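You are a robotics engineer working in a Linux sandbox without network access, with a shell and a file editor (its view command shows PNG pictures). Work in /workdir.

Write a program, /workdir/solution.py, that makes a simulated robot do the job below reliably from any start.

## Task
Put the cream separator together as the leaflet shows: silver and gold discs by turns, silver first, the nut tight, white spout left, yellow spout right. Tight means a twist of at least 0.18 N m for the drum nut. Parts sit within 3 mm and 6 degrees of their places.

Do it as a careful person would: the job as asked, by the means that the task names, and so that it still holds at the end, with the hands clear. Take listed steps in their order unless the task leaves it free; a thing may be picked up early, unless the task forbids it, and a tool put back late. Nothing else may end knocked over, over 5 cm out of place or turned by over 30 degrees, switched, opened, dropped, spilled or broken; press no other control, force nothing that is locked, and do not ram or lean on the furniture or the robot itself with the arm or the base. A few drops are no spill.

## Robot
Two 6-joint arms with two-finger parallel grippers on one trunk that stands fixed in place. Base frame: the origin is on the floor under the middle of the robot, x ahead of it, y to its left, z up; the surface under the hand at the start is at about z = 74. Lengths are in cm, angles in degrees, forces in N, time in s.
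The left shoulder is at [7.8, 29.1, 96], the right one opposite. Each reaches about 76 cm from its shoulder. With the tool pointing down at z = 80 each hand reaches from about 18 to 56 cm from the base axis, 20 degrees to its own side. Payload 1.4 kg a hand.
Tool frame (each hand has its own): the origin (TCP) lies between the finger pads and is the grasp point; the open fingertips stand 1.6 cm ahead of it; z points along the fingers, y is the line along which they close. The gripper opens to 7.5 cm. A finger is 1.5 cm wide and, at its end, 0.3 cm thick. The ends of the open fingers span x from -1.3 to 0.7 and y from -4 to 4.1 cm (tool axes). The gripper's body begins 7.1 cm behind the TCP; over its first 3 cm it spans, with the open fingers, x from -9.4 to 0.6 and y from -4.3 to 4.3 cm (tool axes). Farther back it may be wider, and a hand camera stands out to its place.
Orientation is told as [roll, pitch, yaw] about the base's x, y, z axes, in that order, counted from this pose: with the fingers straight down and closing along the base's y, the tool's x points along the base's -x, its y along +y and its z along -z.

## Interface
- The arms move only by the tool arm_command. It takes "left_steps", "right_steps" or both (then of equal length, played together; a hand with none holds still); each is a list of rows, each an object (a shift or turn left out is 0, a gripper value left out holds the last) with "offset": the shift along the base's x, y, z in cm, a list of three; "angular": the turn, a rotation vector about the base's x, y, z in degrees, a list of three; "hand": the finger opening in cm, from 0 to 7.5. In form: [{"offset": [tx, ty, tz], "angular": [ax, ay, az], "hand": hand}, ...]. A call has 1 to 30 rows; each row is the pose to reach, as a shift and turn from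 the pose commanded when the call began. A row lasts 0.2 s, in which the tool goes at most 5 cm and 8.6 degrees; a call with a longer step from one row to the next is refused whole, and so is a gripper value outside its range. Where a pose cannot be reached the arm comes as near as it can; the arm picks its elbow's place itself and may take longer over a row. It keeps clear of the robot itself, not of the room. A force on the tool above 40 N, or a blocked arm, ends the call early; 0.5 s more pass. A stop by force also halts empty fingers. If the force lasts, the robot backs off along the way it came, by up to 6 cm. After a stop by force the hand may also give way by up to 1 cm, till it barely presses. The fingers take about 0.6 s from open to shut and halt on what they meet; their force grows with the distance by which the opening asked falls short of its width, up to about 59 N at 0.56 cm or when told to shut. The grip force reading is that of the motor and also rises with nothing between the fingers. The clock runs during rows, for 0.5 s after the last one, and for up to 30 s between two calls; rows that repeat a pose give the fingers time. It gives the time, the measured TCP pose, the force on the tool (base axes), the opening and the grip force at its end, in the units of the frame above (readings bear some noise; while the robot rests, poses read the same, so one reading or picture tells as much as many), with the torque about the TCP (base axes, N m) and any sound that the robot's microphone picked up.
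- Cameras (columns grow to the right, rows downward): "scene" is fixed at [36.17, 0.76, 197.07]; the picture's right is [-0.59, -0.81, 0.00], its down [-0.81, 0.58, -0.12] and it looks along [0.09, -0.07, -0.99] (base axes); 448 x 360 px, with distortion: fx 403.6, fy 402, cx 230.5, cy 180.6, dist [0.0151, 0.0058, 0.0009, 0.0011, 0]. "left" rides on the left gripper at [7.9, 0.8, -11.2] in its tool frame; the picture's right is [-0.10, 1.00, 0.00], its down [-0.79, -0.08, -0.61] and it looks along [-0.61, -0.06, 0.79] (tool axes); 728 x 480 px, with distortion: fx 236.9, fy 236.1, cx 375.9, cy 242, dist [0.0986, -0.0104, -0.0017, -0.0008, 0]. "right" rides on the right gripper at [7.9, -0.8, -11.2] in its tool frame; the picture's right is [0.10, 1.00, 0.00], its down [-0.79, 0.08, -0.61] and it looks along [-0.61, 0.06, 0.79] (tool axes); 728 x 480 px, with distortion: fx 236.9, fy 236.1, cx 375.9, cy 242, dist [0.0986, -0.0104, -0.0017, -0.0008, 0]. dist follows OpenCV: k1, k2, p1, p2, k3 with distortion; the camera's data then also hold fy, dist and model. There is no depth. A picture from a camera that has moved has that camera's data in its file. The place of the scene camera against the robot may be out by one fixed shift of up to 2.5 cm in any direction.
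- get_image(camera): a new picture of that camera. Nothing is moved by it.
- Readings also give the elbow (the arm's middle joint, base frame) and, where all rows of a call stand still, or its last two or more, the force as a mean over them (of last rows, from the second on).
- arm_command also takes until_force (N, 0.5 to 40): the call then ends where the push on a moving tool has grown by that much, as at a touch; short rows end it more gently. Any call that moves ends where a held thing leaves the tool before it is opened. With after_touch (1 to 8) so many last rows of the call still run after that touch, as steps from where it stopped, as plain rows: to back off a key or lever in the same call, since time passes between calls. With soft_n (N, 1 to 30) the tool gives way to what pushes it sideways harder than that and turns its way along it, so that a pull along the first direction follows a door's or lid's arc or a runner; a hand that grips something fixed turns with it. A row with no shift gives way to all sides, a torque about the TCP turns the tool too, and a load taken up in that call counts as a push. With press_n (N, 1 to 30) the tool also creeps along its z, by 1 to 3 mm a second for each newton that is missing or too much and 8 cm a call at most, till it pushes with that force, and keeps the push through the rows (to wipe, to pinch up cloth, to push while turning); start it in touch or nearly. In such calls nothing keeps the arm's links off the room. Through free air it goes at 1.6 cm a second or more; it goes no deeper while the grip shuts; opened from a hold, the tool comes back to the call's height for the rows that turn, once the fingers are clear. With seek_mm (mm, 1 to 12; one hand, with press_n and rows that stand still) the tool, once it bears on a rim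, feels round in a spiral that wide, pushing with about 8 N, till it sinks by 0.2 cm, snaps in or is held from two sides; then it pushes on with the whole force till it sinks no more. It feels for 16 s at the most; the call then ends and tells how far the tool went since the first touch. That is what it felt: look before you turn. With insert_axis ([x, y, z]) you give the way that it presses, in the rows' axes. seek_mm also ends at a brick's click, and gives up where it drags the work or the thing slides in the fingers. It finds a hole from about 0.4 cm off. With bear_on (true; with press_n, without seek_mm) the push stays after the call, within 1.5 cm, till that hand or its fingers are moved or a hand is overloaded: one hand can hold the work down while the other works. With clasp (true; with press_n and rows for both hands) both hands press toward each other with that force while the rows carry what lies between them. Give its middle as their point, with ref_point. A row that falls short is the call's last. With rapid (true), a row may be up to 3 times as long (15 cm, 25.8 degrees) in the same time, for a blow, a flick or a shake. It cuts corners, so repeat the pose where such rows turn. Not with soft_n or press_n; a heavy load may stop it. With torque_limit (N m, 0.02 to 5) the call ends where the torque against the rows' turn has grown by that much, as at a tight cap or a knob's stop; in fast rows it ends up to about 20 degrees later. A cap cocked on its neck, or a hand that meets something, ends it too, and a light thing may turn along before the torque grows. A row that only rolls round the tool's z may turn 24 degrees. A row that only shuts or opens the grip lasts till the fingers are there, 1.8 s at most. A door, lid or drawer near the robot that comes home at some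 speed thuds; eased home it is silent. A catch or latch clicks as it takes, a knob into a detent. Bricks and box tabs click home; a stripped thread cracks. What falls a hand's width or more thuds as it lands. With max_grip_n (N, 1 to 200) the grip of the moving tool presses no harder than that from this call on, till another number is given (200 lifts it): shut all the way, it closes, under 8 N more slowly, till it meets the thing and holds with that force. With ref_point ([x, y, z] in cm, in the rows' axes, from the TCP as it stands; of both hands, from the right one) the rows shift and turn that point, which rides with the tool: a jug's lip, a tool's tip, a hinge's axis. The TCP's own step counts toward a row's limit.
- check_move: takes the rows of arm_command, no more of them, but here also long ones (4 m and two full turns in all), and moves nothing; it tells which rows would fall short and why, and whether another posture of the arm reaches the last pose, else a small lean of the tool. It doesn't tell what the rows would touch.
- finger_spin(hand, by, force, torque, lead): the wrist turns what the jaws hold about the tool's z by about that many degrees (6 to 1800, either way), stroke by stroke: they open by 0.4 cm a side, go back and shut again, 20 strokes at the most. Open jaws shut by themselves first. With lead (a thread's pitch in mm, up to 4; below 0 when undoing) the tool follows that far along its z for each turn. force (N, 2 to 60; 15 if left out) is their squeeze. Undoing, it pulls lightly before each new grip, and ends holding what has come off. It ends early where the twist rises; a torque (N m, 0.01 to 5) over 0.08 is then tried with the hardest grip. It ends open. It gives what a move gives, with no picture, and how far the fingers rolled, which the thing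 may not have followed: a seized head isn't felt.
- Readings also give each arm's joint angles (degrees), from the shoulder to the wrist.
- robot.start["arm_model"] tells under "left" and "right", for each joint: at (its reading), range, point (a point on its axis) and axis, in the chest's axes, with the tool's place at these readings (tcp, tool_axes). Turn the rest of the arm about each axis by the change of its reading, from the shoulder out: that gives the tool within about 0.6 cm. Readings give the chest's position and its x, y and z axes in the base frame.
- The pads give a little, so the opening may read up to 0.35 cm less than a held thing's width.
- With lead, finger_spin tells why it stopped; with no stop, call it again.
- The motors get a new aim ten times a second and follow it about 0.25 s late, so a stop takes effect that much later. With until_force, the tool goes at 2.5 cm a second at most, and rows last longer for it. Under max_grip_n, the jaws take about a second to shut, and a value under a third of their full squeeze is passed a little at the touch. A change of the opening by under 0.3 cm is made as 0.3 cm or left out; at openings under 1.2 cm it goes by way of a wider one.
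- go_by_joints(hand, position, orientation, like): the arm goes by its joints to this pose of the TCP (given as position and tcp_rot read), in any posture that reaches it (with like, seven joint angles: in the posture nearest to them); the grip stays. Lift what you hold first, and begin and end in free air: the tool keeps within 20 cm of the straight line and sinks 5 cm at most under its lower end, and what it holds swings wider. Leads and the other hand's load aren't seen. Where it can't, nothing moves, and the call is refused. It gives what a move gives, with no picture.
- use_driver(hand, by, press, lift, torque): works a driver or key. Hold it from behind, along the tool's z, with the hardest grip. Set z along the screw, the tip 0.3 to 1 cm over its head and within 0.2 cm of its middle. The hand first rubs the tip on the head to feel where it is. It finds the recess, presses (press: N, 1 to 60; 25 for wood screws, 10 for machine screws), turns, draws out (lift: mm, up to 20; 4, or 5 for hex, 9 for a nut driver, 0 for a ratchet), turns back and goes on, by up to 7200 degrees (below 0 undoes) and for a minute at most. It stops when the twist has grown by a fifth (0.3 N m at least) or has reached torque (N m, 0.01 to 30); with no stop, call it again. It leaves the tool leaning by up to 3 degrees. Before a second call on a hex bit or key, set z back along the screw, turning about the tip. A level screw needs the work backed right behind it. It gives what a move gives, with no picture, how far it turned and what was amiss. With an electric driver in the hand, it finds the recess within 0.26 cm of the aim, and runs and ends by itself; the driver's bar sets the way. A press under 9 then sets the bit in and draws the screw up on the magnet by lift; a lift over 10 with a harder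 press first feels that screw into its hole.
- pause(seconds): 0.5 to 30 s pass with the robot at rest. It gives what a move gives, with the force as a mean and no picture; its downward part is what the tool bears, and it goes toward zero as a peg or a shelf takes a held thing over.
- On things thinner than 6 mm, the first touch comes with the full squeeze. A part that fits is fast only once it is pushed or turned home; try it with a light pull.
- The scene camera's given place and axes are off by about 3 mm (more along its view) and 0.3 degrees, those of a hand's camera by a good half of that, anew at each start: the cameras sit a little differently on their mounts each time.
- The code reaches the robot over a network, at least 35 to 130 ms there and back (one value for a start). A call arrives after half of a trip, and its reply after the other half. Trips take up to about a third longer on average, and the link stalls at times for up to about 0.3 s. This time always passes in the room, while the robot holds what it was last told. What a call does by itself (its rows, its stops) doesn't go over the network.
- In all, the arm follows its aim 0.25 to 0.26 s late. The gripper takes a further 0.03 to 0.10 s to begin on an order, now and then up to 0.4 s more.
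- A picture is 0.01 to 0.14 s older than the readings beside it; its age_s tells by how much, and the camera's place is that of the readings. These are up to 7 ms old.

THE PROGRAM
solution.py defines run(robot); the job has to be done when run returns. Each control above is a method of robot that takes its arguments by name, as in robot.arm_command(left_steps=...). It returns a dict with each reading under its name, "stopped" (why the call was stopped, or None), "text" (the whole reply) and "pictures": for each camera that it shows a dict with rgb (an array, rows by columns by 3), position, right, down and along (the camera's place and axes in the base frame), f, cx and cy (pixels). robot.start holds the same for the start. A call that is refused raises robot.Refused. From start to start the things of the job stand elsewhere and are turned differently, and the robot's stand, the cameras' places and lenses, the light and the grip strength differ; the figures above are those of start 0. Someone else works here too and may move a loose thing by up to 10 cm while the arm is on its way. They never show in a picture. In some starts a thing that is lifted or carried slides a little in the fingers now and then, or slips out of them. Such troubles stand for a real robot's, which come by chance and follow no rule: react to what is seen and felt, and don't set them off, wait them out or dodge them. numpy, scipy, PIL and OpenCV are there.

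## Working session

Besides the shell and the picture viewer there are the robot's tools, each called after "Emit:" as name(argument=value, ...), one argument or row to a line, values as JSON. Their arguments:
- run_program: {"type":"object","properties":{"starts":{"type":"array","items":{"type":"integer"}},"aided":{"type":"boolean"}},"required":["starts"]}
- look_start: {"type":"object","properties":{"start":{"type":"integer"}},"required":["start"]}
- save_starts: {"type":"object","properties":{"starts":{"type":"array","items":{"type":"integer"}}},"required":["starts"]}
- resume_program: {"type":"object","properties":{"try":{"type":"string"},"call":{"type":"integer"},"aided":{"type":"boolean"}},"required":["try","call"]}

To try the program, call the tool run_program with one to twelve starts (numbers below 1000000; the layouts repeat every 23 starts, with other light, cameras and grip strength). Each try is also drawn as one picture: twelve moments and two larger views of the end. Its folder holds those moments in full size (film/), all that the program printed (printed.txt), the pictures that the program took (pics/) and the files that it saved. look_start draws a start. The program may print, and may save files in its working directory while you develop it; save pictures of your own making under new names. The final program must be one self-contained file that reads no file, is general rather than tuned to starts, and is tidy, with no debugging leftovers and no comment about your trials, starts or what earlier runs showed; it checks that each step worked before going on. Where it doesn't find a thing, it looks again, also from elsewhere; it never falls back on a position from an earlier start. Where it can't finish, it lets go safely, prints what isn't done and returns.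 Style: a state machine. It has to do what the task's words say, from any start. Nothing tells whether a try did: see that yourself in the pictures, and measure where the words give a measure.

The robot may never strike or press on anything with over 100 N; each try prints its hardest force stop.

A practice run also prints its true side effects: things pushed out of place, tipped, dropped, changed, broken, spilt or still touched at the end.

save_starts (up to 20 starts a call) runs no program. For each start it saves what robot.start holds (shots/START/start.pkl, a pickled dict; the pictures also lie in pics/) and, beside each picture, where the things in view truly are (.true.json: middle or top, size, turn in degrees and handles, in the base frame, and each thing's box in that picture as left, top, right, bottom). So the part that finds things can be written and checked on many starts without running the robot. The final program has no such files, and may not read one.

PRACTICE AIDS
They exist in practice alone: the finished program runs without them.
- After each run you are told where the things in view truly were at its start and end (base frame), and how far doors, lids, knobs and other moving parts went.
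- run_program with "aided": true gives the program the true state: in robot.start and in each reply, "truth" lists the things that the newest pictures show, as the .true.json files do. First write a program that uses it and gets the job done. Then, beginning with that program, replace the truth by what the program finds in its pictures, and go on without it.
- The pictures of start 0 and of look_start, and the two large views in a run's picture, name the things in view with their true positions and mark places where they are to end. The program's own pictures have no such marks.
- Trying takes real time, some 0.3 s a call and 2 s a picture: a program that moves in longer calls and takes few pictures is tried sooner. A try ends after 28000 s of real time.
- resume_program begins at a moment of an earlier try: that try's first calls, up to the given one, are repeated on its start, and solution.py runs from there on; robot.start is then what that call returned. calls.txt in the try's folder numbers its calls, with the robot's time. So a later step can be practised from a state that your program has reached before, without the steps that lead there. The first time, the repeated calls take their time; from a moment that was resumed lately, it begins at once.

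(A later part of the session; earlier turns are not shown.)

```bash
cd /workdir; cat > tmp/tab.py <<'E'
import json,glob,collections
import numpy as np
allv=collections.defaultdict(list)
for s in range(40):
    T={}
    for c in ['scene','left','right']:
        try: d=json.load(open(f'shots/{s}/pics/000_{c}.true.json'))
        except: continue
        for t in d['things']:
            T[(t['name'],tuple(t['centre']))]=t
    for (n,c),t in T.items():
        allv[n].append((s,c,t['yaw'],t['tilt'],t['size'],t['foot_top_z'],{k:v for k,v in t.items() if k not in('name','centre','size','yaw','tilt','foot_top_z','box')}))
for n,v in allv.items():
    print('==',n,len(v))
    if 'cone' in n:
        a=np.array([x[1] for x in v]); print(a.min(0),a.max(0)); continue
    for x in v:
        if x[0]<26: print('  ',x)
E
python3 tmp/tab.py
```

```text
== cream separator stand 40
   (0, (55.5, -7.3, 79.9), -55.0, 0, [15.0, 21.0, 11.8], [74.0, 85.8], {})
   (1, (49.2, 3.2, 79.9), 27.0, 0, [15.0, 21.0, 11.8], [74.0, 85.8], {})
   (2, (57.7, -6.7, 79.9), -66.0, 0, [15.0, 21.0, 11.8], [74.0, 85.8], {})
   (3, (56.7, -6.2, 79.9), 159.0, 0, [15.0, 21.0, 11.8], [74.0, 85.8], {})
   (4, (55.0, -13.4, 79.9), -91.0, 0, [15.0, 21.0, 11.8], [74.0, 85.8], {})
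   (5, (55.8, -9.5, 79.9), -101.0, 0, [15.0, 21.0, 11.8], [74.0, 85.8], {})
   (6, (53.3, -6.6, 79.9), -19.0, 0, [15.0, 21.0, 11.8], [74.0, 85.8], {})
   (7, (53.7, -2.1, 79.9), -12.0, 0, [15.0, 21.0, 11.8], [74.0, 85.8], {})
   (8, (53.0, -6.9, 79.9), 27.0, 0, [15.0, 21.0, 11.8], [74.0, 85.8], {})
   (9, (52.1, -11.9, 79.9), 1.0, 0, [15.0, 21.0, 11.8], [74.0, 85.8], {})
   (10, (54.4, 1.9, 79.9), -78.0, 0, [15.0, 21.0, 11.8], [74.0, 85.8], {})
   (11, (55.9, -5.4, 79.9), 79.0, 0, [15.0, 21.0, 11.8], [74.0, 85.8], {})
   (12, (53.9, -6.2, 79.9), -118.0, 0, [15.0, 21.0, 11.8], [74.0, 85.8], {})
   (13, (52.0, -7.1, 79.9), -179.0, 0, [15.0, 21.0, 11.8], [74.0, 85.8], {})
   (14, (53.9, 0.1, 79.9), -63.0, 0, [15.0, 21.0, 11.8], [74.0, 85.8], {})
   (15, (56.2, -8.7, 79.9), 97.0, 0, [15.0, 21.0, 11.8], [74.0, 85.8], {})
   (16, (56.6, -3.0, 79.9), -88.0, 0, [15.0, 21.0, 11.8], [74.0, 85.8], {})
   (17, (52.2, -4.5, 79.9), -5.0, 0, [15.0, 21.0, 11.8], [74.0, 85.8], {})
   (18, (53.0, -3.7, 79.9), -11.0, 0, [15.0, 21.0, 11.8], [74.0, 85.8], {})
   (19, (55.4, 0.6, 79.9), -80.0, 0, [15.0, 21.0, 11.8], [74.0, 85.8], {})
   (20, (53.3, -12.2, 79.9), -62.0, 0, [15.0, 21.0, 11.8], [74.0, 85.8], {})
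   (21, (58.5, -8.4, 79.9), -84.0, 0, [15.0, 21.0, 11.8], [74.0, 85.8], {})
   (22, (55.0, -5.8, 79.9), -69.0, 0, [15.0, 21.0, 11.8], [74.0, 85.8], {})
   (23, (55.5, -7.3, 79.9), -55.0, 0, [15.0, 21.0, 11.8], [74.0, 85.8], {})
   (24, (49.2, 3.2, 79.9), 27.0, 0, [15.0, 21.0, 11.8], [74.0, 85.8], {})
   (25, (57.7, -6.6, 79.9), -66.0, 0, [15.0, 21.0, 11.8], [74.0, 85.8], {})
== drum foot 40
   (0, (42.2, 14.5, 79.6), -104.0, 0, [6.7, 6.7, 9.7], [74.8, 84.5], {})
   (1, (39.2, 22.6, 79.6), -35.0, 0, [6.7, 6.7, 9.7], [74.8, 84.5], {})
   (2, (39.2, 10.4, 79.6), -76.0, 0, [6.7, 6.7, 9.7], [74.8, 84.5], {})
   (3, (39.9, 16.0, 79.6), 163.0, 0, [6.7, 6.7, 9.7], [74.8, 84.5], {})
   (4, (37.2, 10.3, 79.6), -84.0, 0, [6.7, 6.7, 9.7], [74.8, 84.5], {})
   (5, (35.2, 11.3, 79.6), -143.0, 0, [6.7, 6.7, 9.7], [74.8, 84.5], {})
   (6, (36.5, 11.4, 79.6), -117.0, 0, [6.7, 6.7, 9.7], [74.8, 84.5], {})
   (7, (31.0, 15.8, 79.4), -24.0, 12, [6.7, 6.7, 9.7], [73.8, 85.1], {})
   (8, (35.2, 10.3, 79.6), -48.0, 0, [6.7, 6.7, 9.7], [74.8, 84.5], {})
   (9, (30.1, 11.3, 79.6), -46.0, 0, [6.7, 6.7, 9.7], [74.8, 84.5], {})
   (10, (36.9, 17.8, 79.6), 138.0, 0, [6.7, 6.7, 9.7], [74.8, 84.5], {})
   (11, (40.5, 10.8, 79.6), 55.0, 0, [6.7, 6.7, 9.7], [74.8, 84.5], {})
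   (12, (36.7, 12.4, 79.6), -151.0, 0, [6.7, 6.7, 9.7], [74.8, 84.5], {})
   (13, (41.6, 14.4, 79.6), 82.0, 0, [6.7, 6.7, 9.7], [74.8, 84.5], {})
   (14, (27.7, 17.3, 79.6), 143.0, 0, [6.7, 6.7, 9.7], [74.8, 84.5], {})
   (15, (35.0, 10.4, 79.6), -7.0, 0, [6.7, 6.7, 9.7], [74.8, 84.5], {})
   (16, (34.4, 16.0, 79.6), 17.0, 0, [6.7, 6.7, 9.7], [74.8, 84.5], {})
   (17, (34.3, 15.6, 79.6), 52.0, 0, [6.7, 6.7, 9.7], [74.8, 84.5], {})
   (18, (31.3, 20.1, 79.6), -23.0, 0, [6.7, 6.7, 9.7], [74.8, 84.5], {})
   (19, (31.3, 17.6, 79.6), -99.0, 0, [6.7, 6.7, 9.7], [74.8, 84.5], {})
   (20, (37.8, 11.1, 79.6), 95.0, 0, [6.7, 6.7, 9.7], [74.8, 84.5], {})
   (21, (34.2, 19.2, 79.6), 72.0, 0, [6.7, 6.7, 9.7], [74.8, 84.5], {})
   (22, (42.7, 13.0, 79.6), 111.0, 0, [6.7, 6.7, 9.7], [74.8, 84.5], {})
   (23, (42.2, 14.5, 79.6), -104.0, 0, [6.7, 6.7, 9.7], [74.8, 84.5], {})
   (24, (39.2, 22.6, 79.6), -35.0, 0, [6.7, 6.7, 9.7], [74.8, 84.5], {})
   (25, (39.2, 10.4, 79.6), -76.0, 0, [6.7, 6.7, 9.7], [74.8, 84.5], {})
== silver cone disc 200
[37.8  7.  76.9] [66.7 52.7 76.9]
== gold cone disc 160
[29.1 19.2 76.9] [57.1 52.6 76.9]
== blue neck disc 40
   (0, (31.0, 21.7, 76.0), -44.0, 12, [5.5, 5.5, 2.8], [73.8, 78.1], {})
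   (1, (34.2, 36.8, 76.2), 56.0, 0, [5.5, 5.5, 2.8], [74.8, 77.6], {})
   (2, (36.4, 25.7, 76.2), -48.0, 0, [5.5, 5.5, 2.8], [74.8, 77.6], {})
   (3, (38.6, 24.6, 76.2), -91.0, 0, [5.5, 5.5, 2.8], [74.8, 77.6], {})
   (4, (30.8, 17.9, 76.2), -61.0, 0, [5.5, 5.5, 2.8], [74.8, 77.6], {})
   (5, (37.1, 22.3, 76.2), -85.0, 0, [5.5, 5.5, 2.8], [74.8, 77.6], {})
   (6, (26.0, 20.7, 76.0), 32.0, 12, [5.5, 5.5, 2.8], [73.8, 78.1], {})
   (7, (37.2, 29.4, 76.2), -91.0, 0, [5.5, 5.5, 2.8], [74.8, 77.6], {})
   (8, (37.3, 21.8, 76.2), 132.0, 0, [5.5, 5.5, 2.8], [74.8, 77.6], {})
   (9, (32.5, 23.9, 76.2), -89.0, 0, [5.5, 5.5, 2.8], [74.8, 77.6], {})
   (10, (32.3, 31.4, 76.2), -88.0, 0, [5.5, 5.5, 2.8], [74.8, 77.6], {})
   (11, (40.1, 28.4, 76.2), -149.0, 0, [5.5, 5.5, 2.8], [74.8, 77.6], {})
   (12, (32.7, 24.9, 76.1), -171.0, 15, [5.5, 5.5, 2.8], [73.9, 78.3], {})
   (13, (31.1, 24.1, 76.0), 89.0, 12, [5.5, 5.5, 2.8], [74.0, 77.9], {})
   (14, (27.6, 30.7, 76.2), -18.0, 0, [5.5, 5.5, 2.8], [74.8, 77.7], {})
   (15, (31.0, 25.0, 76.0), -19.0, 12, [5.5, 5.5, 2.8], [73.8, 78.1], {})
   (16, (30.7, 30.8, 76.1), -2.0, 14, [5.5, 5.5, 2.8], [73.9, 78.2], {})
   (17, (29.5, 31.9, 76.2), 165.0, 0, [5.5, 5.5, 2.8], [74.8, 77.6], {})
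   (18, (36.7, 28.6, 76.2), -21.0, 0, [5.5, 5.5, 2.8], [74.8, 77.6], {})
   (19, (28.3, 27.9, 76.2), 120.0, 0, [5.5, 5.5, 2.8], [74.8, 77.6], {})
   (20, (28.5, 17.1, 76.2), -103.0, 16, [5.5, 5.5, 2.8], [73.9, 78.4], {})
   (21, (38.5, 29.7, 76.2), -98.0, 0, [5.5, 5.5, 2.8], [74.8, 77.6], {})
   (22, (35.9, 25.6, 76.2), -100.0, 0, [5.5, 5.5, 2.8], [74.8, 77.6], {})
   (23, (31.0, 21.7, 76.0), -44.0, 12, [5.5, 5.5, 2.8], [73.8, 78.1], {})
   (24, (34.2, 36.8, 76.2), 56.0, 0, [5.5, 5.5, 2.8], [74.8, 77.6], {})
   (25, (36.4, 25.7, 76.2), -48.0, 0, [5.5, 5.5, 2.8], [74.8, 77.6], {})
== drum hood 40
   (0, (53.1, 13.4, 78.4), 119.0, 0, [6.5, 6.5, 7.2], [74.8, 82.0], {})
   (1, (49.7, 24.6, 78.4), -90.0, 0, [6.5, 6.5, 7.2], [74.8, 82.0], {})
   (2, (51.6, 15.6, 78.4), -53.0, 0, [6.5, 6.5, 7.2], [74.8, 82.0], {})
   (3, (52.5, 12.7, 78.4), 179.0, 0, [6.5, 6.5, 7.2], [74.8, 82.0], {})
   (4, (53.5, 5.3, 78.4), 83.0, 0, [6.5, 6.5, 7.2], [74.8, 82.0], {})
   (5, (50.6, 10.4, 78.4), -148.0, 0, [6.5, 6.5, 7.2], [74.8, 82.0], {})
   (6, (46.4, 13.3, 78.4), -102.0, 0, [6.5, 6.5, 7.2], [74.8, 82.0], {})
   (7, (51.6, 18.6, 78.4), -91.0, 0, [6.5, 6.5, 7.2], [74.8, 82.0], {})
   (8, (47.4, 13.4, 78.4), -144.0, 0, [6.5, 6.5, 7.2], [74.8, 82.0], {})
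   (9, (47.6, 16.5, 78.4), -1.0, 0, [6.5, 6.5, 7.2], [74.8, 82.0], {})
   (10, (49.4, 20.6, 78.4), 59.0, 0, [6.5, 6.5, 7.2], [74.8, 82.0], {})
   (11, (50.7, 16.0, 78.4), -38.0, 0, [6.5, 6.5, 7.2], [74.8, 82.0], {})
   (12, (52.8, 17.6, 78.4), -86.0, 0, [6.5, 6.5, 7.2], [74.8, 82.0], {})
   (13, (52.9, 10.9, 78.4), -103.0, 0, [6.5, 6.5, 7.2], [74.8, 82.0], {})
   (14, (47.9, 18.5, 78.4), -157.0, 0, [6.5, 6.5, 7.2], [74.8, 82.0], {})
   (15, (47.0, 12.4, 78.4), -133.0, 0, [6.5, 6.5, 7.2], [74.8, 82.0], {})
   (16, (49.7, 17.4, 78.4), 123.0, 0, [6.5, 6.5, 7.2], [74.8, 82.0], {})
   (17, (44.5, 21.8, 78.4), 97.0, 0, [6.5, 6.5, 7.2], [74.8, 82.0], {})
   (18, (52.3, 20.7, 78.4), 81.0, 0, [6.5, 6.5, 7.2], [74.8, 82.0], {})
   (19, (49.1, 16.0, 78.4), 83.0, 0, [6.5, 6.5, 7.2], [74.8, 82.0], {})
   (20, (48.3, 5.4, 78.4), 92.0, 0, [6.5, 6.5, 7.2], [74.8, 82.0], {})
   (21, (52.0, 12.3, 78.4), -51.0, 0, [6.5, 6.5, 7.2], [74.8, 82.0], {})
   (22, (52.2, 14.2, 78.4), -96.0, 0, [6.5, 6.5, 7.2], [74.8, 82.0], {})
   (23, (53.1, 13.4, 78.4), 119.0, 0, [6.5, 6.5, 7.2], [74.8, 82.0], {})
   (24, (49.7, 24.6, 78.4), -90.0, 0, [6.5, 6.5, 7.2], [74.8, 82.0], {})
   (25, (51.6, 15.6, 78.4), -53.0, 0, [6.5, 6.5, 7.2], [74.8, 82.0], {})
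== white milk spout 40
   (0, (39.6, -48.8, 77.6), -90.0, 0, [19.3, 11.6, 5.6], [74.8, 80.4], {})
   (1, (35.8, -45.1, 77.6), 99.0, 0, [19.3, 11.6, 5.6], [74.8, 80.4], {})
   (2, (39.1, -53.1, 77.6), 22.0, 0, [19.3, 11.6, 5.6], [74.8, 80.4], {})
   (3, (38.5, -49.2, 77.6), -90.0, 0, [19.3, 11.6, 5.6], [74.8, 80.4], {})
   (4, (34.8, -60.7, 77.6), 100.0, 0, [19.3, 11.6, 5.6], [74.8, 80.4], {})
   (5, (37.9, -54.7, 77.6), 99.0, 0, [19.3, 11.6, 5.6], [74.8, 80.4], {})
   (6, (34.6, -49.1, 77.6), -89.0, 0, [19.3, 11.6, 5.6], [74.8, 80.4], {})
   (7, (38.3, -45.6, 77.6), -2.0, 0, [19.3, 11.6, 5.6], [74.8, 80.4], {})
   (8, (37.9, -55.0, 77.6), 48.0, 0, [19.3, 11.6, 5.6], [74.8, 80.4], {})
   (9, (31.3, -53.7, 77.6), -93.0, 0, [19.3, 11.6, 5.6], [74.8, 80.4], {})
   (10, (32.3, -45.2, 77.6), -89.0, 0, [19.3, 11.6, 5.6], [74.8, 80.4], {})
   (11, (46.6, -55.6, 77.6), 85.0, 0, [19.3, 11.6, 5.6], [74.8, 80.4], {})
   (12, (39.5, -50.3, 77.6), -90.0, 0, [19.3, 11.6, 5.6], [74.8, 80.4], {})
   (13, (39.6, -54.7, 77.6), 83.0, 0, [19.3, 11.6, 5.6], [74.8, 80.4], {})
   (14, (34.9, -44.0, 77.6), -90.0, 0, [19.3, 11.6, 5.6], [74.8, 80.4], {})
   (15, (38.5, -49.2, 77.6), -90.0, 0, [19.3, 11.6, 5.6], [74.8, 80.4], {})
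   (16, (30.1, -50.2, 77.6), 92.0, 0, [19.3, 11.6, 5.6], [74.8, 80.4], {})
   (17, (32.4, -48.3, 77.6), -91.0, 0, [19.3, 11.6, 5.6], [74.8, 80.4], {})
   (18, (33.5, -44.2, 77.6), -90.0, 0, [19.3, 11.6, 5.6], [74.8, 80.4], {})
   (19, (33.5, -44.2, 77.6), -90.0, 0, [19.3, 11.6, 5.6], [74.8, 80.4], {})
   (20, (33.5, -54.2, 77.6), -90.0, 0, [19.3, 11.6, 5.6], [74.8, 80.4], {})
   (21, (38.1, -49.7, 77.6), -93.0, 0, [19.3, 11.6, 5.6], [74.8, 80.4], {})
   (22, (38.5, -49.2, 77.6), -90.0, 0, [19.3, 11.6, 5.6], [74.8, 80.4], {})
   (23, (39.6, -48.8, 77.6), -90.0, 0, [19.3, 11.6, 5.6], [74.8, 80.4], {})
   (24, (35.8, -45.1, 77.6), 99.0, 0, [19.3, 11.6, 5.6], [74.8, 80.4], {})
   (25, (39.2, -53.1, 77.6), 22.0, 0, [19.3, 11.6, 5.6], [74.8, 80.4], {})
== yellow cream spout 40
   (0, (51.7, -32.0, 77.1), -90.0, 0, [19.3, 11.6, 4.6], [74.8, 79.4], {})
   (1, (50.6, -22.3, 77.1), -90.0, 0, [19.3, 11.6, 4.6], [74.8, 79.4], {})
   (2, (51.7, -31.6, 77.1), -89.0, 0, [19.3, 11.6, 4.6], [74.8, 79.4], {})
   (3, (50.5, -32.4, 77.1), -90.0, 0, [19.3, 11.6, 4.6], [74.8, 79.4], {})
   (4, (46.7, -37.3, 77.1), -88.0, 0, [19.3, 11.6, 4.6], [74.8, 79.4], {})
   (5, (50.5, -32.4, 77.1), -90.0, 0, [19.3, 11.6, 4.6], [74.8, 79.4], {})
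   (6, (46.3, -32.0, 77.1), -89.0, 0, [19.3, 11.6, 4.6], [74.8, 79.4], {})
   (7, (49.1, -27.8, 77.1), -91.0, 0, [19.3, 11.6, 4.6], [74.8, 79.4], {})
   (8, (49.7, -32.7, 77.1), -89.0, 0, [19.3, 11.6, 4.6], [74.8, 79.4], {})
   (9, (45.5, -37.4, 77.1), -90.0, 0, [19.3, 11.6, 4.6], [74.8, 79.4], {})
   (10, (44.1, -28.2, 77.1), -89.0, 0, [19.3, 11.6, 4.6], [74.8, 79.4], {})
   (11, (50.7, -33.5, 77.1), -92.0, 0, [19.3, 11.6, 4.6], [74.8, 79.4], {})
   (12, (51.5, -33.5, 77.1), -90.0, 0, [19.3, 11.6, 4.6], [74.8, 79.4], {})
   (13, (49.5, -33.2, 77.1), -91.0, 0, [19.3, 11.6, 4.6], [74.8, 79.4], {})
   (14, (50.5, -27.1, 77.1), -87.0, 0, [19.3, 11.6, 4.6], [74.8, 79.4], {})
   (15, (53.7, -25.8, 77.1), 1.0, 0, [19.3, 11.6, 4.6], [74.8, 79.4], {})
   (16, (46.1, -27.6, 77.1), -93.0, 0, [19.3, 11.6, 4.6], [74.8, 79.4], {})
   (17, (44.6, -31.6, 77.1), -91.0, 0, [19.3, 11.6, 4.6], [74.8, 79.4], {})
   (18, (45.5, -27.3, 77.1), -90.0, 0, [19.3, 11.6, 4.6], [74.8, 79.4], {})
   (19, (50.8, -20.6, 77.1), 91.0, 0, [19.3, 11.6, 4.6], [74.8, 79.4], {})
   (20, (45.5, -37.4, 77.1), -90.0, 0, [19.3, 11.6, 4.6], [74.8, 79.4], {})
   (21, (50.9, -33.4, 77.1), -93.0, 0, [19.3, 11.6, 4.6], [74.8, 79.4], {})
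   (22, (50.5, -32.4, 77.1), -90.0, 0, [19.3, 11.6, 4.6], [74.8, 79.4], {})
   (23, (51.7, -32.0, 77.1), -90.0, 0, [19.3, 11.6, 4.6], [74.8, 79.4], {})
   (24, (50.6, -22.4, 77.1), -90.0, 0, [19.3, 11.6, 4.6], [74.8, 79.4], {})
   (25, (51.8, -31.5, 77.1), -89.0, 0, [19.3, 11.6, 4.6], [74.8, 79.4], {})
== float chamber 40
   (0, (70.2, -30.7, 76.8), -22.0, 0, [11.7, 11.7, 4.0], [74.8, 78.8], {})
   (1, (72.9, -22.4, 76.7), 9.0, 8, [11.7, 11.7, 4.0], [73.8, 79.6], {})
   (2, (69.9, -32.1, 76.8), -130.0, 0, [11.7, 11.7, 4.0], [74.8, 78.8], {})
   (3, (73.6, -33.4, 76.6), -9.0, 7, [11.7, 11.7, 4.0], [73.8, 79.4], {})
   (4, (66.1, -35.2, 76.8), -158.0, 0, [11.7, 11.7, 4.0], [74.8, 78.8], {})
   (5, (66.7, -33.9, 76.8), 133.0, 0, [11.7, 11.7, 4.0], [74.8, 78.8], {})
   (6, (67.0, -29.5, 76.8), 163.0, 0, [11.7, 11.7, 4.0], [74.8, 78.8], {})
   (7, (69.1, -25.9, 76.8), -75.0, 0, [11.7, 11.7, 4.0], [74.8, 78.8], {})
   (8, (68.7, -30.7, 76.8), -152.0, 0, [11.7, 11.7, 4.0], [74.8, 78.8], {})
   (9, (65.2, -36.8, 76.8), 92.0, 0, [11.7, 11.7, 4.0], [74.8, 78.8], {})
   (10, (65.0, -26.6, 76.8), 62.0, 0, [11.7, 11.7, 4.0], [74.8, 78.8], {})
   (11, (69.0, -28.0, 76.8), -144.0, 0, [11.7, 11.7, 4.0], [74.8, 78.8], {})
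   (12, (69.9, -28.0, 76.8), 174.0, 0, [11.7, 11.7, 4.0], [74.8, 78.8], {})
   (13, (71.7, -38.5, 76.7), -98.0, 8, [11.7, 11.7, 4.0], [73.8, 79.6], {})
   (14, (66.8, -28.0, 76.8), 167.0, 0, [11.7, 11.7, 4.0], [74.8, 78.8], {})
   (15, (73.4, -29.7, 76.6), 155.0, 7, [11.7, 11.7, 4.0], [73.7, 79.6], {})
   (16, (61.2, -28.4, 76.8), -173.0, 0, [11.7, 11.7, 4.0], [74.8, 78.8], {})
   (17, (65.7, -29.0, 76.8), 15.0, 0, [11.7, 11.7, 4.0], [74.8, 78.8], {})
   (18, (62.7, -26.2, 76.8), -92.0, 0, [11.7, 11.7, 4.0], [74.8, 78.8], {})
   (19, (66.1, -28.4, 76.8), 21.0, 0, [11.7, 11.7, 4.0], [74.8, 78.8], {})
   (20, (61.1, -34.4, 76.8), -144.0, 0, [11.7, 11.7, 4.0], [74.8, 78.8], {})
   (21, (68.4, -28.8, 76.8), 151.0, 0, [11.7, 11.7, 4.0], [74.8, 78.8], {})
   (22, (64.3, -32.3, 76.8), 98.0, 0, [11.7, 11.7, 4.0], [74.8, 78.8], {})
   (23, (70.2, -30.7, 76.8), -22.0, 0, [11.7, 11.7, 4.0], [74.8, 78.8], {})
   (24, (72.9, -22.4, 76.7), 9.0, 8, [11.7, 11.7, 4.0], [73.8, 79.6], {})
   (25, (69.9, -32.1, 76.8), -130.0, 0, [11.7, 11.7, 4.0], [74.8, 78.8], {})
```

```bash
cd /workdir; cat > tmp/geo.py <<'E'
import numpy as np, pickle, cv2
def ray(p,u,v):
    K=np.array([[p['f'],0,p['cx']],[0,p['fy'],p['cy']],[0,0,1]])
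    x,y=cv2.undistortPoints(np.array([[[u,v]]],float),K,np.array(p['dist'],float))[0,0]
    return np.array(p['along'])+x*np.array(p['right'])+y*np.array(p['down'])
def onz(p,u,v,z):
    r=ray(p,u,v);o=np.array(p['position']);return o+r*(z-o[2])/r[2]
if __name__=='__main__':
    p=pickle.load(open('shots/0/start.pkl','rb'))['pictures']['scene']
    for n,u,v,z in [('lb',92,130,74),('rb',199,54,74),('lt',20,58,100),('bowl',344,47,84),('float',296,161,76),('plug',318,146,75),('nut',132,298,76),('t1',150,161,74.8),('t2',47,236,74.8),('t3',111,328,74.8),('t4',215,250,74.8),('r1',222,88,74.8),('r2',319,21,74.8),('r3',395,119,74.8),('r4',297,189,74.8),('tab',422,120,74),('tab',98,356,74)]:
        print(n,onz(p,u,v,z).round(1))
E
python3 tmp/geo.py
cat > solution.py <<'E'
import numpy as np, time, cv2
def run(robot):
    def show(r):
        print({k:v for k,v in r.items() if k not in('pictures','text','truth')}, list(r.get('pictures',{})))
    print(robot.start.get('truth'))
    print([m for m in dir(robot) if not m.startswith('_')])
    r=robot.arm_command(right_steps=[{'offset':[0,-4*i,0]} for i in range(1,7)])
    print(r['text']); show(r)
    for pos,ori in [([62,15,100],[0,-45,-10]),([72,20,98],[0,-50,-5]),([72,8,98],[0,-50,-15]),([72,20,92],[0,-50,-5]),([72,8,92],[0,-50,-15]),([70,-2,95],[0,-50,-20]),([45,25,102],[0,0,0])]:
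        try:
            t=time.time()
            r=robot.go_by_joints(hand='left',position=pos,orientation=ori)
            print(r['text'],time.time()-t); t=time.time()
            r=robot.get_image(camera='left'); print(r['text'],time.time()-t); 
        except robot.Refused as e:
            print('refused',e)
    show(r)
    print(r.get('truth'))
    r=robot.check_move(left_steps=[{'offset':[10,0,0]},{'offset':[60,0,0]}]); print(r)
E
```

```text
lb [86. 18. 74.]
rb [ 86.8 -23.4  74. ]
lt [101.4  18.6 100. ]
bowl [ 59.5 -57.   84. ]
float [ 40.9 -27.2  76. ]
plug [ 40.8 -35.7  75. ]
nut [36.5 36.  76. ]
t1 [67.2  8.8 74.8]
t2 [66.4 46.7 74.8]
t3 [33.  46.  74.8]
t4 [33.5  8.4 74.8]
r1 [ 73.1 -22.6  74.8]
r2 [ 73.  -60.6  74.8]
r3 [ 33.7 -60.2  74.8]
r4 [ 33.9 -22.5  74.8]
tab [ 28.5 -67.1  74. ]
tab [28.7 53.7 74. ]
```

Emit:
run_program(
  starts=[0],
  aided=true,
)

```text
start 0: the program ran to its end; ended at 5 s after 11 calls; force stops 0; side effects: none; picture: runs/004_start0/film.png
truly, at the start (base frame, cm): cream separator stand middle [55.5, -7.3, 79.9], turned -55.0 degrees; drum foot middle [42.2, 14.5, 79.6], turned -104.0 degrees; silver cone disc middle [45.4, 33.7, 76.9], turned -89.0 degrees; gold cone disc middle [36.5, 42.2, 76.9], turned -89.0 degrees; silver cone disc middle [62.6, 14.8, 76.9], turned -89.0 degrees; gold cone disc middle [54.1, 33.9, 76.9], turned -89.0 degrees; silver cone disc middle [53.9, 42.6, 76.9], turned -89.0 degrees; gold cone disc middle [45.6, 25.0, 76.9], turned -89.0 degrees; silver cone disc middle [62.4, 23.8, 76.9], turned -89.0 degrees; gold cone disc middle [45.2, 42.4, 76.9], turned -89.0 degrees; silver cone disc middle [54.3, 25.2, 76.9], turned -89.0 degrees; blue neck disc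 middle [31.0, 21.7, 76.0], turned -44.0 degrees; drum hood middle [53.1, 13.4, 78.4], turned 119.0 degrees; white milk spout middle [39.6, -48.8, 77.6], turned -90.0 degrees; yellow cream spout middle [51.7, -32.0, 77.1], turned -90.0 degrees; float chamber middle [70.2, -30.7, 76.8], turned -22.0 degrees
truly, at the end (base frame, cm): cream separator stand middle [55.5, -7.3, 79.9], turned -55.0 degrees; drum foot middle [42.2, 14.5, 79.6], turned -104.0 degrees; silver cone disc middle [45.4, 33.7, 76.9], turned -89.0 degrees; gold cone disc middle [36.5, 42.2, 76.9], turned -89.0 degrees; silver cone disc middle [62.6, 14.8, 76.9], turned -89.0 degrees; gold cone disc middle [54.1, 33.9, 76.9], turned -89.0 degrees; silver cone disc middle [53.9, 42.6, 76.9], turned -89.0 degrees; gold cone disc middle [45.6, 25.0, 76.9], turned -89.0 degrees; silver cone disc middle [62.4, 23.8, 76.9], turned -89.0 degrees; gold cone disc middle [45.2, 42.4, 76.9], turned -89.0 degrees; silver cone disc middle [54.3, 25.2, 76.9], turned -89.0 degrees; blue neck disc middle [31.0, 21.7, 76.0], turned -44.0 degrees; drum hood middle [53.1, 13.4, 78.4], turned 119.0 degrees; white milk spout middle [39.6, -48.8, 77.6], turned -90.0 degrees; yellow cream spout middle [51.7, -32.0, 77.1], turned -90.0 degrees; float chamber middle [70.2, -30.7, 76.8], turned -22.0 degrees
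 (row 1: the arm is stretched; short by 9.8 cm and 0.0 degrees; no clear posture reaches the last pose from here)', 'left hand would fall short': 'row 1, 2 (row 1: the arm is stretched; short by 9.8 cm and 0.0 degrees; no clear posture reaches the last pose from here)', 'truth': [{'name': 'cream separator stand', 'centre': [55.5, -7.3, 79.9], 'size': [15.0, 21.0, 11.8], 'yaw': -55.0, 'tilt': 0, 'foot_top_z': [74.0, 85.8]}, {'name': 'drum foot', 'centre': [42.2, 14.5, 79.6], 'size': [6.7, 6.7, 9.7], 'yaw': -104.0, 'tilt': 0, 'foot_top_z': [74.8, 84.5]}, {'name': 'silver cone disc', 'centre': [45.4, 33.7, 76.9], 'size': [5.5, 5.5, 1.7], 'yaw': -89.0, 'tilt': 0, 'foot_top_z': [76.1, 77.8]}, {'name': 'gold cone disc', 'centre': [36.5, 42.2, 76.9], 'size': [5.5, 5.5, 1.7], 'yaw': -89.0, 'tilt': 0, 'foot_top_z': [76.1, 77.8]}, {'name': 'silver cone disc', 'centre': [62.6, 14.8, 76.9], 'size': [5.5, 5.5, 1.7], 'yaw': -89.0, 'tilt': 0, 'foot_top_z': [76.1, 77.8]}, {'name': 'gold cone disc', 'centre': [54.1, 33.9, 76.9], 'size': [5.5, 5.5, 1.7], 'yaw': -89.0, 'tilt': 0, 'foot_top_z': [76.1, 77.8]}, {'name': 'silver cone disc', 'centre': [53.9, 42.6, 76.9], 'size': [5.5, 5.5, 1.7], 'yaw': -89.0, 'tilt': 0, 'foot_top_z': [76.1, 77.8]}, {'name': 'gold cone disc', 'centre': [45.6, 25.0, 76.9], 'size': [5.5, 5.5, 1.7], 'yaw': -89.0, 'tilt': 0, 'foot_top_z': [76.1, 77.8]}, {'name': 'silver cone disc', 'centre': [62.4, 23.8, 76.9], 'size': [5.5, 5.5, 1.7], 'yaw': -89.0, 'tilt': 0, 'foot_top_z': [76.1, 77.8]}, {'name': 'gold cone disc', 'centre': [45.2, 42.4, 76.9], 'size': [5.5, 5.5, 1.7], 'yaw': -89.0, 'tilt': 0, 'foot_top_z': [76.1, 77.8]}, {'name': 'silver cone disc', 'centre': [54.3, 25.2, 76.9], 'size': [5.5, 5.5, 1.7], 'yaw': -89.0, 'tilt': 0, 'foot_top_z': [76.1, 77.8]}, {'name':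 'blue neck disc', 'centre': [31.0, 21.7, 76.0], 'size': [5.5, 5.5, 2.8], 'yaw': -44.0, 'tilt': 12, 'foot_top_z': [73.8, 78.1]}, {'name': 'drum hood', 'centre': [53.1, 13.4, 78.4], 'size': [6.5, 6.5, 7.2], 'yaw': 119.0, 'tilt': 0, 'foot_top_z': [74.8, 82.0]}, {'name': 'white milk spout', 'centre': [39.6, -48.8, 77.6], 'size': [19.3, 11.6, 5.6], 'yaw': -90.0, 'tilt': 0, 'foot_top_z': [74.8, 80.4]}, {'name': 'yellow cream spout', 'centre': [51.7, -32.0, 77.1], 'size': [19.3, 11.6, 4.6], 'yaw': -90.0, 'tilt': 0, 'foot_top_z': [74.8, 79.4]}, {'name': 'float chamber', 'centre': [70.2, -30.7, 76.8], 'size': [11.7, 11.7, 4.0], 'yaw': -22.0, 'tilt': 0, 'foot_top_z': [74.8, 78.8]}], 'pictures': {}}
```

```bash
cd /workdir/runs/004_start0; ls . pics film; cat calls.txt; cut -c1-420 printed.txt | grep -v "^right_\|^chest" | head -120
```

```text
.:
calls.txt
film
film.png
pics
printed.txt
solution.py

film:
00_0s.png
01_0s.png
02_0s.png
03_0s.png
04_0s.png
05_0s.png
06_5s.png
07_5s.png
08_5s.png
09_5s.png
10_5s.png
11_5s.png

pics:
000_left.json
000_left.png
000_right.json
000_right.png
000_scene.json
000_scene.png
003_left.json
003_left.png
007_left.json
007_left.png
1 1.8 s arm_command
2 2.9 s go_by_joints
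3 3.0 s get_image
4 4.2 s go_by_joints
5 4.3 s get_image
6 4.6 s check_move
[{'name': 'cream separator stand', 'centre': [55.5, -7.3, 79.9], 'size': [15.0, 21.0, 11.8], 'yaw': -55.0, 'tilt': 0, 'foot_top_z': [74.0, 85.8]}, {'name': 'drum foot', 'centre': [42.2, 14.5, 79.6], 'size': [6.7, 6.7, 9.7], 'yaw': -104.0, 'tilt': 0, 'foot_top_z': [74.8, 84.5]}, {'name': 'silver cone disc', 'centre': [45.4, 33.7, 76.9], 'size': [5.5, 5.5, 1.7], 'yaw': -89.0, 'tilt': 0, 'foot_top_z': [76.1, 77.8]}, {'n
['Refused', 'start']
time: 1.8
left_position: [29.9, 15.43, 101.85]
left_tcp_rot: [0.3, -0.7, -0.5]
left_ft_force: [0.2, -0.2, -0.7]
left_torque: [-0.01, -0.01, 0.01]
left_grip_width: 7.5
left_gripper_force: 0.0
left_joint angles: [27.6, 10.4, 0.0, 84.3, 84.8, 90.6, 27.1]
left_elbow: [12.0, 26.9, 122.01]
right joints allow a turn about the tool's z of: [130.0, -120.0]
{'stopped': None, 'time': 1.8, 'left_position': [29.9, 15.43, 101.85], 'left_tcp_rot': [0.3, -0.7, -0.5], 'left_ft_force': [0.2, -0.2, -0.7], 'left_torque': [-0.01, -0.01, 0.01], 'left_grip_width': 7.5, 'left_gripper_force': 0.0, 'left_joint angles': [27.6, 10.4, 0.0, 84.3, 84.8, 90.6, 27.1], 'left_elbow': [12.0, 26.9, 122.01], 'right_position': [26.41, -32.0, 101.83], 'right_tcp_rot': [-0.6, -0.7, -1.5], 'right_ft_f
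time: 2.9
left_position: [60.87, 15.02, 99.51]
left_tcp_rot: [-1.5, -42.2, -8.2]
left_ft_force: [-1.2, 0.9, -0.5]
left_torque: [0.01, 0.05, -0.03]
left_grip_width: 7.5
left_gripper_force: 0.0
left_joint angles: [15.9, 40.5, 0.0, 53.7, 43.7, 93.7, 5.7]
left_elbow: [24.4, 24.8, 116.09]
taken 0.9674813747406006
refused it found no way there; nothing moved
refused it found no way there; nothing moved
time: 4.2
left_position: [71.5, 20.24, 92.05]
left_tcp_rot: [0.1, -48.9, -4.5]
left_ft_force: [-2.2, 1.4, 0.5]
left_torque: [-0.01, 0.05, 0.02]
left_grip_width: 7.5
left_gripper_force: 0.0
left_joint angles: [9.2, 67.5, 0.0, 24.7, 39.1, 93.6, 3.1]
left_elbow: [31.99, 25.78, 106.1]
taken 0.7244057655334473
refused it found no way there; nothing moved
refused it found no way there; nothing moved
refused it found no way there; nothing moved
{'stopped': None, 'taken': ''} ['left']
[{'name': 'cream separator stand', 'centre': [55.5, -7.3, 79.9], 'size': [15.0, 21.0, 11.8], 'yaw': -55.0, 'tilt': 0, 'foot_top_z': [74.0, 85.8]}, {'name': 'drum foot', 'centre': [42.2, 14.5, 79.6], 'size': [6.7, 6.7, 9.7], 'yaw': -104.0, 'tilt': 0, 'foot_top_z': [74.8, 84.5]}, {'name': 'silver cone disc', 'centre': [45.4, 33.7, 76.9], 'size': [5.5, 5.5, 1.7], 'yaw': -89.0, 'tilt': 0, 'foot_top_z': [76.1, 77.8]}, {'n
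{'stopped': None, 'text': 'left hand would fall short: row 1, 2 (row 1: the arm is stretched; short by 9.8 cm and 0.0 degrees; no clear posture reaches the last pose from here)', 'left hand would fall short': 'row 1, 2 (row 1: the arm is stretched; short by 9.8 cm and 0.0 degrees; no clear posture reaches the last pose from here)', 'truth': [{'name': 'cream separator stand', 'centre': [55.5, -7.3, 79.9], 'size': [15.
```

```bash
cd /workdir; python3 -c "
import cv2,numpy as np
a=cv2.imread('runs/004_start0/pics/003_left.png');b=cv2.imread('runs/004_start0/pics/007_left.png')
cv2.imwrite('tmp/a.png',cv2.resize(np.vstack([a[:360][::-1,::-1],b[:360][::-1,::-1]]),None,fx=2,fy=2,interpolation=cv2.INTER_CUBIC))"
```

```text
(no output)
```

View /workdir/tmp/a.png

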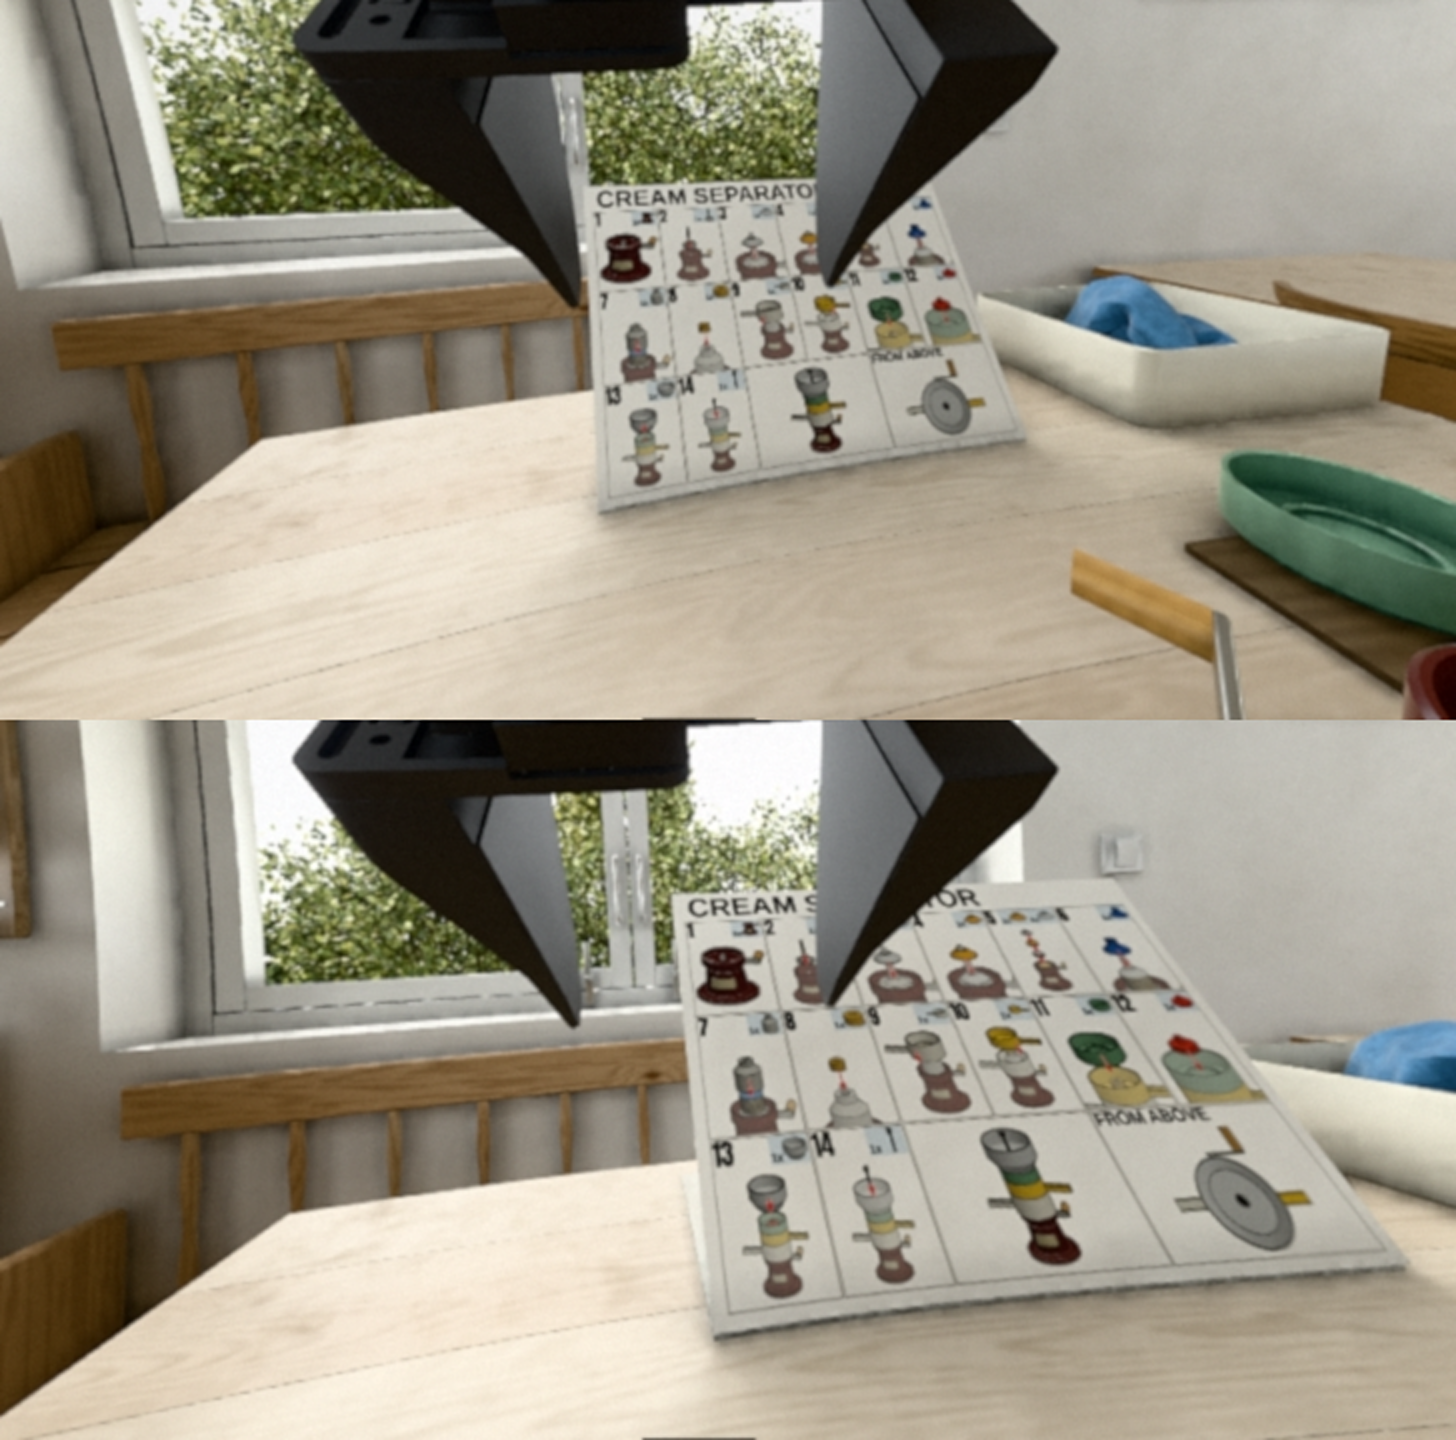

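```bash
cd /workdir; mkdir -p dev; cat > dev/explib.py <<'E'
import numpy as np, time, cv2, pickle, os
from scipy.spatial.transform import Rotation as Rot
R0=np.diag([-1.,1,-1])
def rpy2R(a): return Rot.from_euler('xyz',a,degrees=True).as_matrix()@R0
def R2rpy(R): return Rot.from_matrix(R@R0).as_euler('xyz',degrees=True)
class Bot:
    def __init__(s,robot):
        s.r=robot; s.last=robot.start; s.log=[]; s.pics=[]
    def pose(s,h): return np.array(s.last[h+'_position']),rpy2R(s.last[h+'_tcp_rot'])
    def call(s,name,**k):
        r=getattr(s.r,name)(**k)
        if 'left_position' in r: s.last=r
        s.log.append((name,k,{a:b for a,b in r.items() if a!='pictures'}))
        return r
    def rel(s,h,d=(0,0,0),w=(0,0,0),hand=None,step=3.5,hold=0,**k):
        d=np.array(d,float);w=np.array(w,float)
        n=int(max(1,np.ceil(np.linalg.norm(d)/step),np.ceil(np.linalg.norm(w)/7)))
        n=min(n,30-hold)
        rows=[{'offset':list(d*min(i,n)/n),'angular':list(w*min(i,n)/n)} for i in range(1,n+1+hold)]
        if hand is not None:
            for r in rows: r['hand']=hand
        return s.call('arm_command',**{h+'_steps':rows},**k)
    def go(s,h,p,rpy=None,R=None,it=1,**k):
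        for i in range(it):
            p0,Rc=s.pose(h)
            Rt=R if R is not None else (rpy2R(rpy) if rpy is not None else Rc)
            r=s.rel(h,np.array(p)-p0,Rot.from_matrix(Rt@Rc.T).as_rotvec(degrees=True),**k)
        return r
    def show(s,h,tag=''):
        l=s.last
        print(tag,'t',l['time'],l[h+'_position'],l[h+'_tcp_rot'],'F',l[h+'_ft_force'],'T',l[h+'_torque'],'w',l[h+'_grip_width'],l[h+'_gripper_force'],'q',l[h+'_joint angles'],l['stopped'] or '',{k:v for k,v in l.items() if not k.startswith(('left_','right_','chest','text','time','stopped','pictures','truth','arm_model')) and 'joints allow' not in k} or '')
    def pic(s,c,tag=''):
        r=s.r.get_image(camera=c); p=r['pictures'][c]
        s.pics.append(dict(cam=c,tag=tag,pic=p,truth=r.get('truth'),read={a:b for a,b in s.last.items() if a not in('pictures','truth')}))
        return p
    def save(s):
        pickle.dump(dict(log=s.log,pics=s.pics,model=s.r.start.get('arm_model')),open('data.pkl','wb'))
E
cat > dev/mk.sh <<'E'
#!/bin/bash
cat /workdir/dev/explib.py "$@" > /workdir/solution.py
E
chmod +x dev/mk.sh
cat > dev/e1.py <<'E'
def run(robot):
    b=Bot(robot)
    print(os.getcwd(), os.path.exists('/workdir/dev'))
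    b.go('right',[30,-35,100],[0,0,0])
    L=[([45,25,100],[0,0,0]),([55,30,98],[0,0,0]),([55,30,92],[0,10,0]),([50,38,88],[0,0,0]),([38,37,82],[0,0,0]),([37,36,80],[0,-20,0]),([33,22,84],[0,0,0]),([42,16,95],[0,0,0]),([44,15,90],[0,0,-20]),([53,14,88],[0,0,-20]),([54,14,92],[0,15,-20]),
       ([55,-5,95],[0,0,-35]),([56,-7,90],[0,0,-35]),([57,-8,92],[0,15,-35]),([50,0,95],[0,-30,-35]),([35,35,100],[0,0,0])]
    for p,o in L:
        b.go('left',p,o); b.show('left',str((p,o))); b.pic('left')
    L=[([45,-35,100],[0,0,0]),([52,-28,92],[0,0,0]),([54,-29,85],[0,0,0]),([42,-27,83],[0,0,0]),([42,-30,92],[0,0,0]),([43,-36,90],[0,0,0]),([41,-52,92],[0,0,0]),([42,-53,85],[0,0,0]),([50,-50,95],[0,-20,-20]),([60,-56,92],[0,0,-20]),([62,-57,90],[0,0,-20]),([66,-31,88],[0,-10,0]),([69,-31,84],[0,-10,0]),([55,-20,95],[0,0,20]),([55,-8,92],[0,0,25])]
    for p,o in L:
        b.go('right',p,o); b.show('right',str((p,o))); b.pic('right')
    b.save()
E
dev/mk.sh dev/e1.py
```

```text
(no output)
```

Emit:
run_program(
  starts=[0],
)

```text
start 0: the program ran to its end; ended at 44 s after 63 calls; force stops 0; side effects: none; picture: runs/005_start0/film.png
truly, at the start (base frame, cm): cream separator stand middle [55.5, -7.3, 79.9], turned -55.0 degrees; drum foot middle [42.2, 14.5, 79.6], turned -104.0 degrees; silver cone disc middle [45.4, 33.7, 76.9], turned -89.0 degrees; gold cone disc middle [36.5, 42.2, 76.9], turned -89.0 degrees; silver cone disc middle [62.6, 14.8, 76.9], turned -89.0 degrees; gold cone disc middle [54.1, 33.9, 76.9], turned -89.0 degrees; silver cone disc middle [53.9, 42.6, 76.9], turned -89.0 degrees; gold cone disc middle [45.6, 25.0, 76.9], turned -89.0 degrees; silver cone disc middle [62.4, 23.8, 76.9], turned -89.0 degrees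; gold cone disc middle [45.2, 42.4, 76.9], turned -89.0 degrees; silver cone disc middle [54.3, 25.2, 76.9], turned -89.0 degrees; blue neck disc middle [31.0, 21.7, 76.0], turned -44.0 degrees; drum hood middle [53.1, 13.4, 78.4], turned 119.0 degrees; white milk spout middle [39.6, -48.8, 77.6], turned -90.0 degrees; yellow cream spout middle [51.7, -32.0, 77.1], turned -90.0 degrees; float chamber middle [70.2, -30.7, 76.8], turned -22.0 degrees
truly, at the end (base frame, cm): cream separator stand middle [55.5, -7.3, 79.9], turned -55.0 degrees; drum foot middle [42.2, 14.5, 79.6], turned -104.0 degrees; silver cone disc middle [45.4, 33.7, 76.9], turned -89.0 degrees; gold cone disc middle [36.5, 42.2, 76.9], turned -89.0 degrees; silver cone disc middle [62.6, 14.8, 76.9], turned -89.0 degrees; gold cone disc middle [54.1, 33.9, 76.9], turned -89.0 degrees; silver cone disc middle [53.9, 42.6, 76.9], turned -89.0 degrees; gold cone disc middle [45.6, 25.0, 76.9], turned -89.0 degrees; silver cone disc middle [62.4, 23.8, 76.9], turned -89.0 degrees; gold cone disc middle [45.2, 42.4, 76.9], turned -89.0 degrees; silver cone disc middle [54.3, 25.2, 76.9], turned -89.0 degrees; blue neck disc middle [31.0, 21.7, 76.0], turned -44.0 degrees; drum hood middle [53.1, 13.4, 78.4], turned 119.0 degrees; white milk spout middle [39.6, -48.8, 77.6], turned -90.0 degrees; yellow cream spout middle [51.7, -32.0, 77.1], turned -90.0 degrees; float chamber middle [70.2, -30.7, 76.8], turned -22.0 degrees
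 0]) t 34.4 [41.05, -52.23, 92.0] [-0.7, -0.2, 0.2] F [-1.2, 0.4, -0.3] T [0.0, -0.01, -0.01] w 7.5 0.0 q [-29.2, 42.5, 0.0, 60.0, 77.0, 90.5, -29.4]  
([42, -53, 85], [0, 0, 0]) t 35.7 [41.65, -52.92, 85.15] [0.1, 1.1, 0.8] F [-0.7, 0.1, 0.3] T [-0.01, 0.05, -0.06] w 7.5 0.1 q [-29.6, 48.3, 0.0, 65.6, 67.1, 90.4, -30.3]  
([50, -50, 95], [0, -20, -20]) t 37.4 [49.83, -50.18, 94.37] [-0.2, -19.2, -17.9] F [-0.1, 0.2, -1.0] T [0.0, 0.03, 0.05] w 7.5 0.0 q [-24.9, 41.4, 0.0, 56.2, 63.3, 87.9, -6.6]  
([60, -56, 92], [0, 0, -20]) t 38.5 [52.57, -51.37, 94.1] [0.4, -16.9, -19.3] F [0.8, -0.4, -0.5] T [0.03, -0.05, 0.03] w 7.5 0.0 q [-24.8, 62.6, 0.0, 17.3, 83.4, 88.0, -5.3]  {'right hand out of reach, approached as far as the arm can': "row 1 (row 1: the arm can't take that pose from this posture; short by 0.5 cm and 1.0 degrees)"}
([62, -57, 90], [0, 0, -20]) t 39.4 [52.15, -51.16, 94.3] [0.5, -16.1, -19.3] F [0.1, -0.6, -0.7] T [0.02, 0.01, 0.03] w 7.5 0.1 q [-24.8, 62.8, 0.0, 16.2, 85.0, 88.0, -5.3]  {'right hand out of reach, approached as far as the arm can': "row 1 (row 1: the arm can't take that pose from this posture; short by 3.1 cm and 4.0 degrees)"}
([66, -31, 88], [0, -10, 0]) t 40.2 [52.39, -50.16, 93.85] [0.6, -15.3, -18.6] F [1.5, -1.1, 0.6] T [0.02, 0.03, -0.02] w 7.5 0.1 q [-23.7, 60.9, 0.0, 21.0, 82.9, 88.0, -4.9]  {'right hand out of reach, approached as far as the arm can': "row 1 (row 1: the arm can't take that pose from this posture; short by 2.2 cm and 2.0 degrees)"}
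([69, -31, 84], [0, -10, 0]) t 41.1 [53.54, -48.55, 93.4] [0.4, -15.8, -16.8] F [-0.2, 0.6, 0.8] T [-0.02, 0.0, 0.03] w 7.5 0.0 q [-21.5, 61.5, 0.0, 21.0, 81.7, 88.4, -4.5]  {'right hand out of reach, approached as far as the arm can': "row 1 (row 1: the arm can't take that pose from this posture; short by 1.1 cm and 1.0 degrees)"}
([55, -20, 95], [0, 0, 20]) t 42.6 [54.01, -37.92, 93.43] [-0.7, -10.2, -4.2] F [0.7, 0.0, -0.9] T [0.09, -0.04, 0.0] w 7.5 0.0 q [-9.0, 62.7, 0.0, 18.4, 88.8, 89.8, -4.7]  {'right hand out of reach, approached as far as the arm can': 'row 4 (row 4: joint 4 at its end (1 is at the shoulder); short by 2.0 cm and 3.0 degrees)'}
([55, -8, 92], [0, 0, 25]) t 43.8 [54.02, -32.33, 93.22] [-1.5, -8.9, 2.6] F [-1.4, 0.4, -0.4] T [0.04, -0.01, 0.02] w 7.5 0.0 q [-2.1, 60.3, 0.0, 23.5, 87.2, 90.8, -4.7]  {'right hand out of reach, approached as far as the arm can': 'row 2 (row 2: joint 4 at its end (1 is at the shoulder); short by 1.2 cm and 1.0 degrees)'}
```

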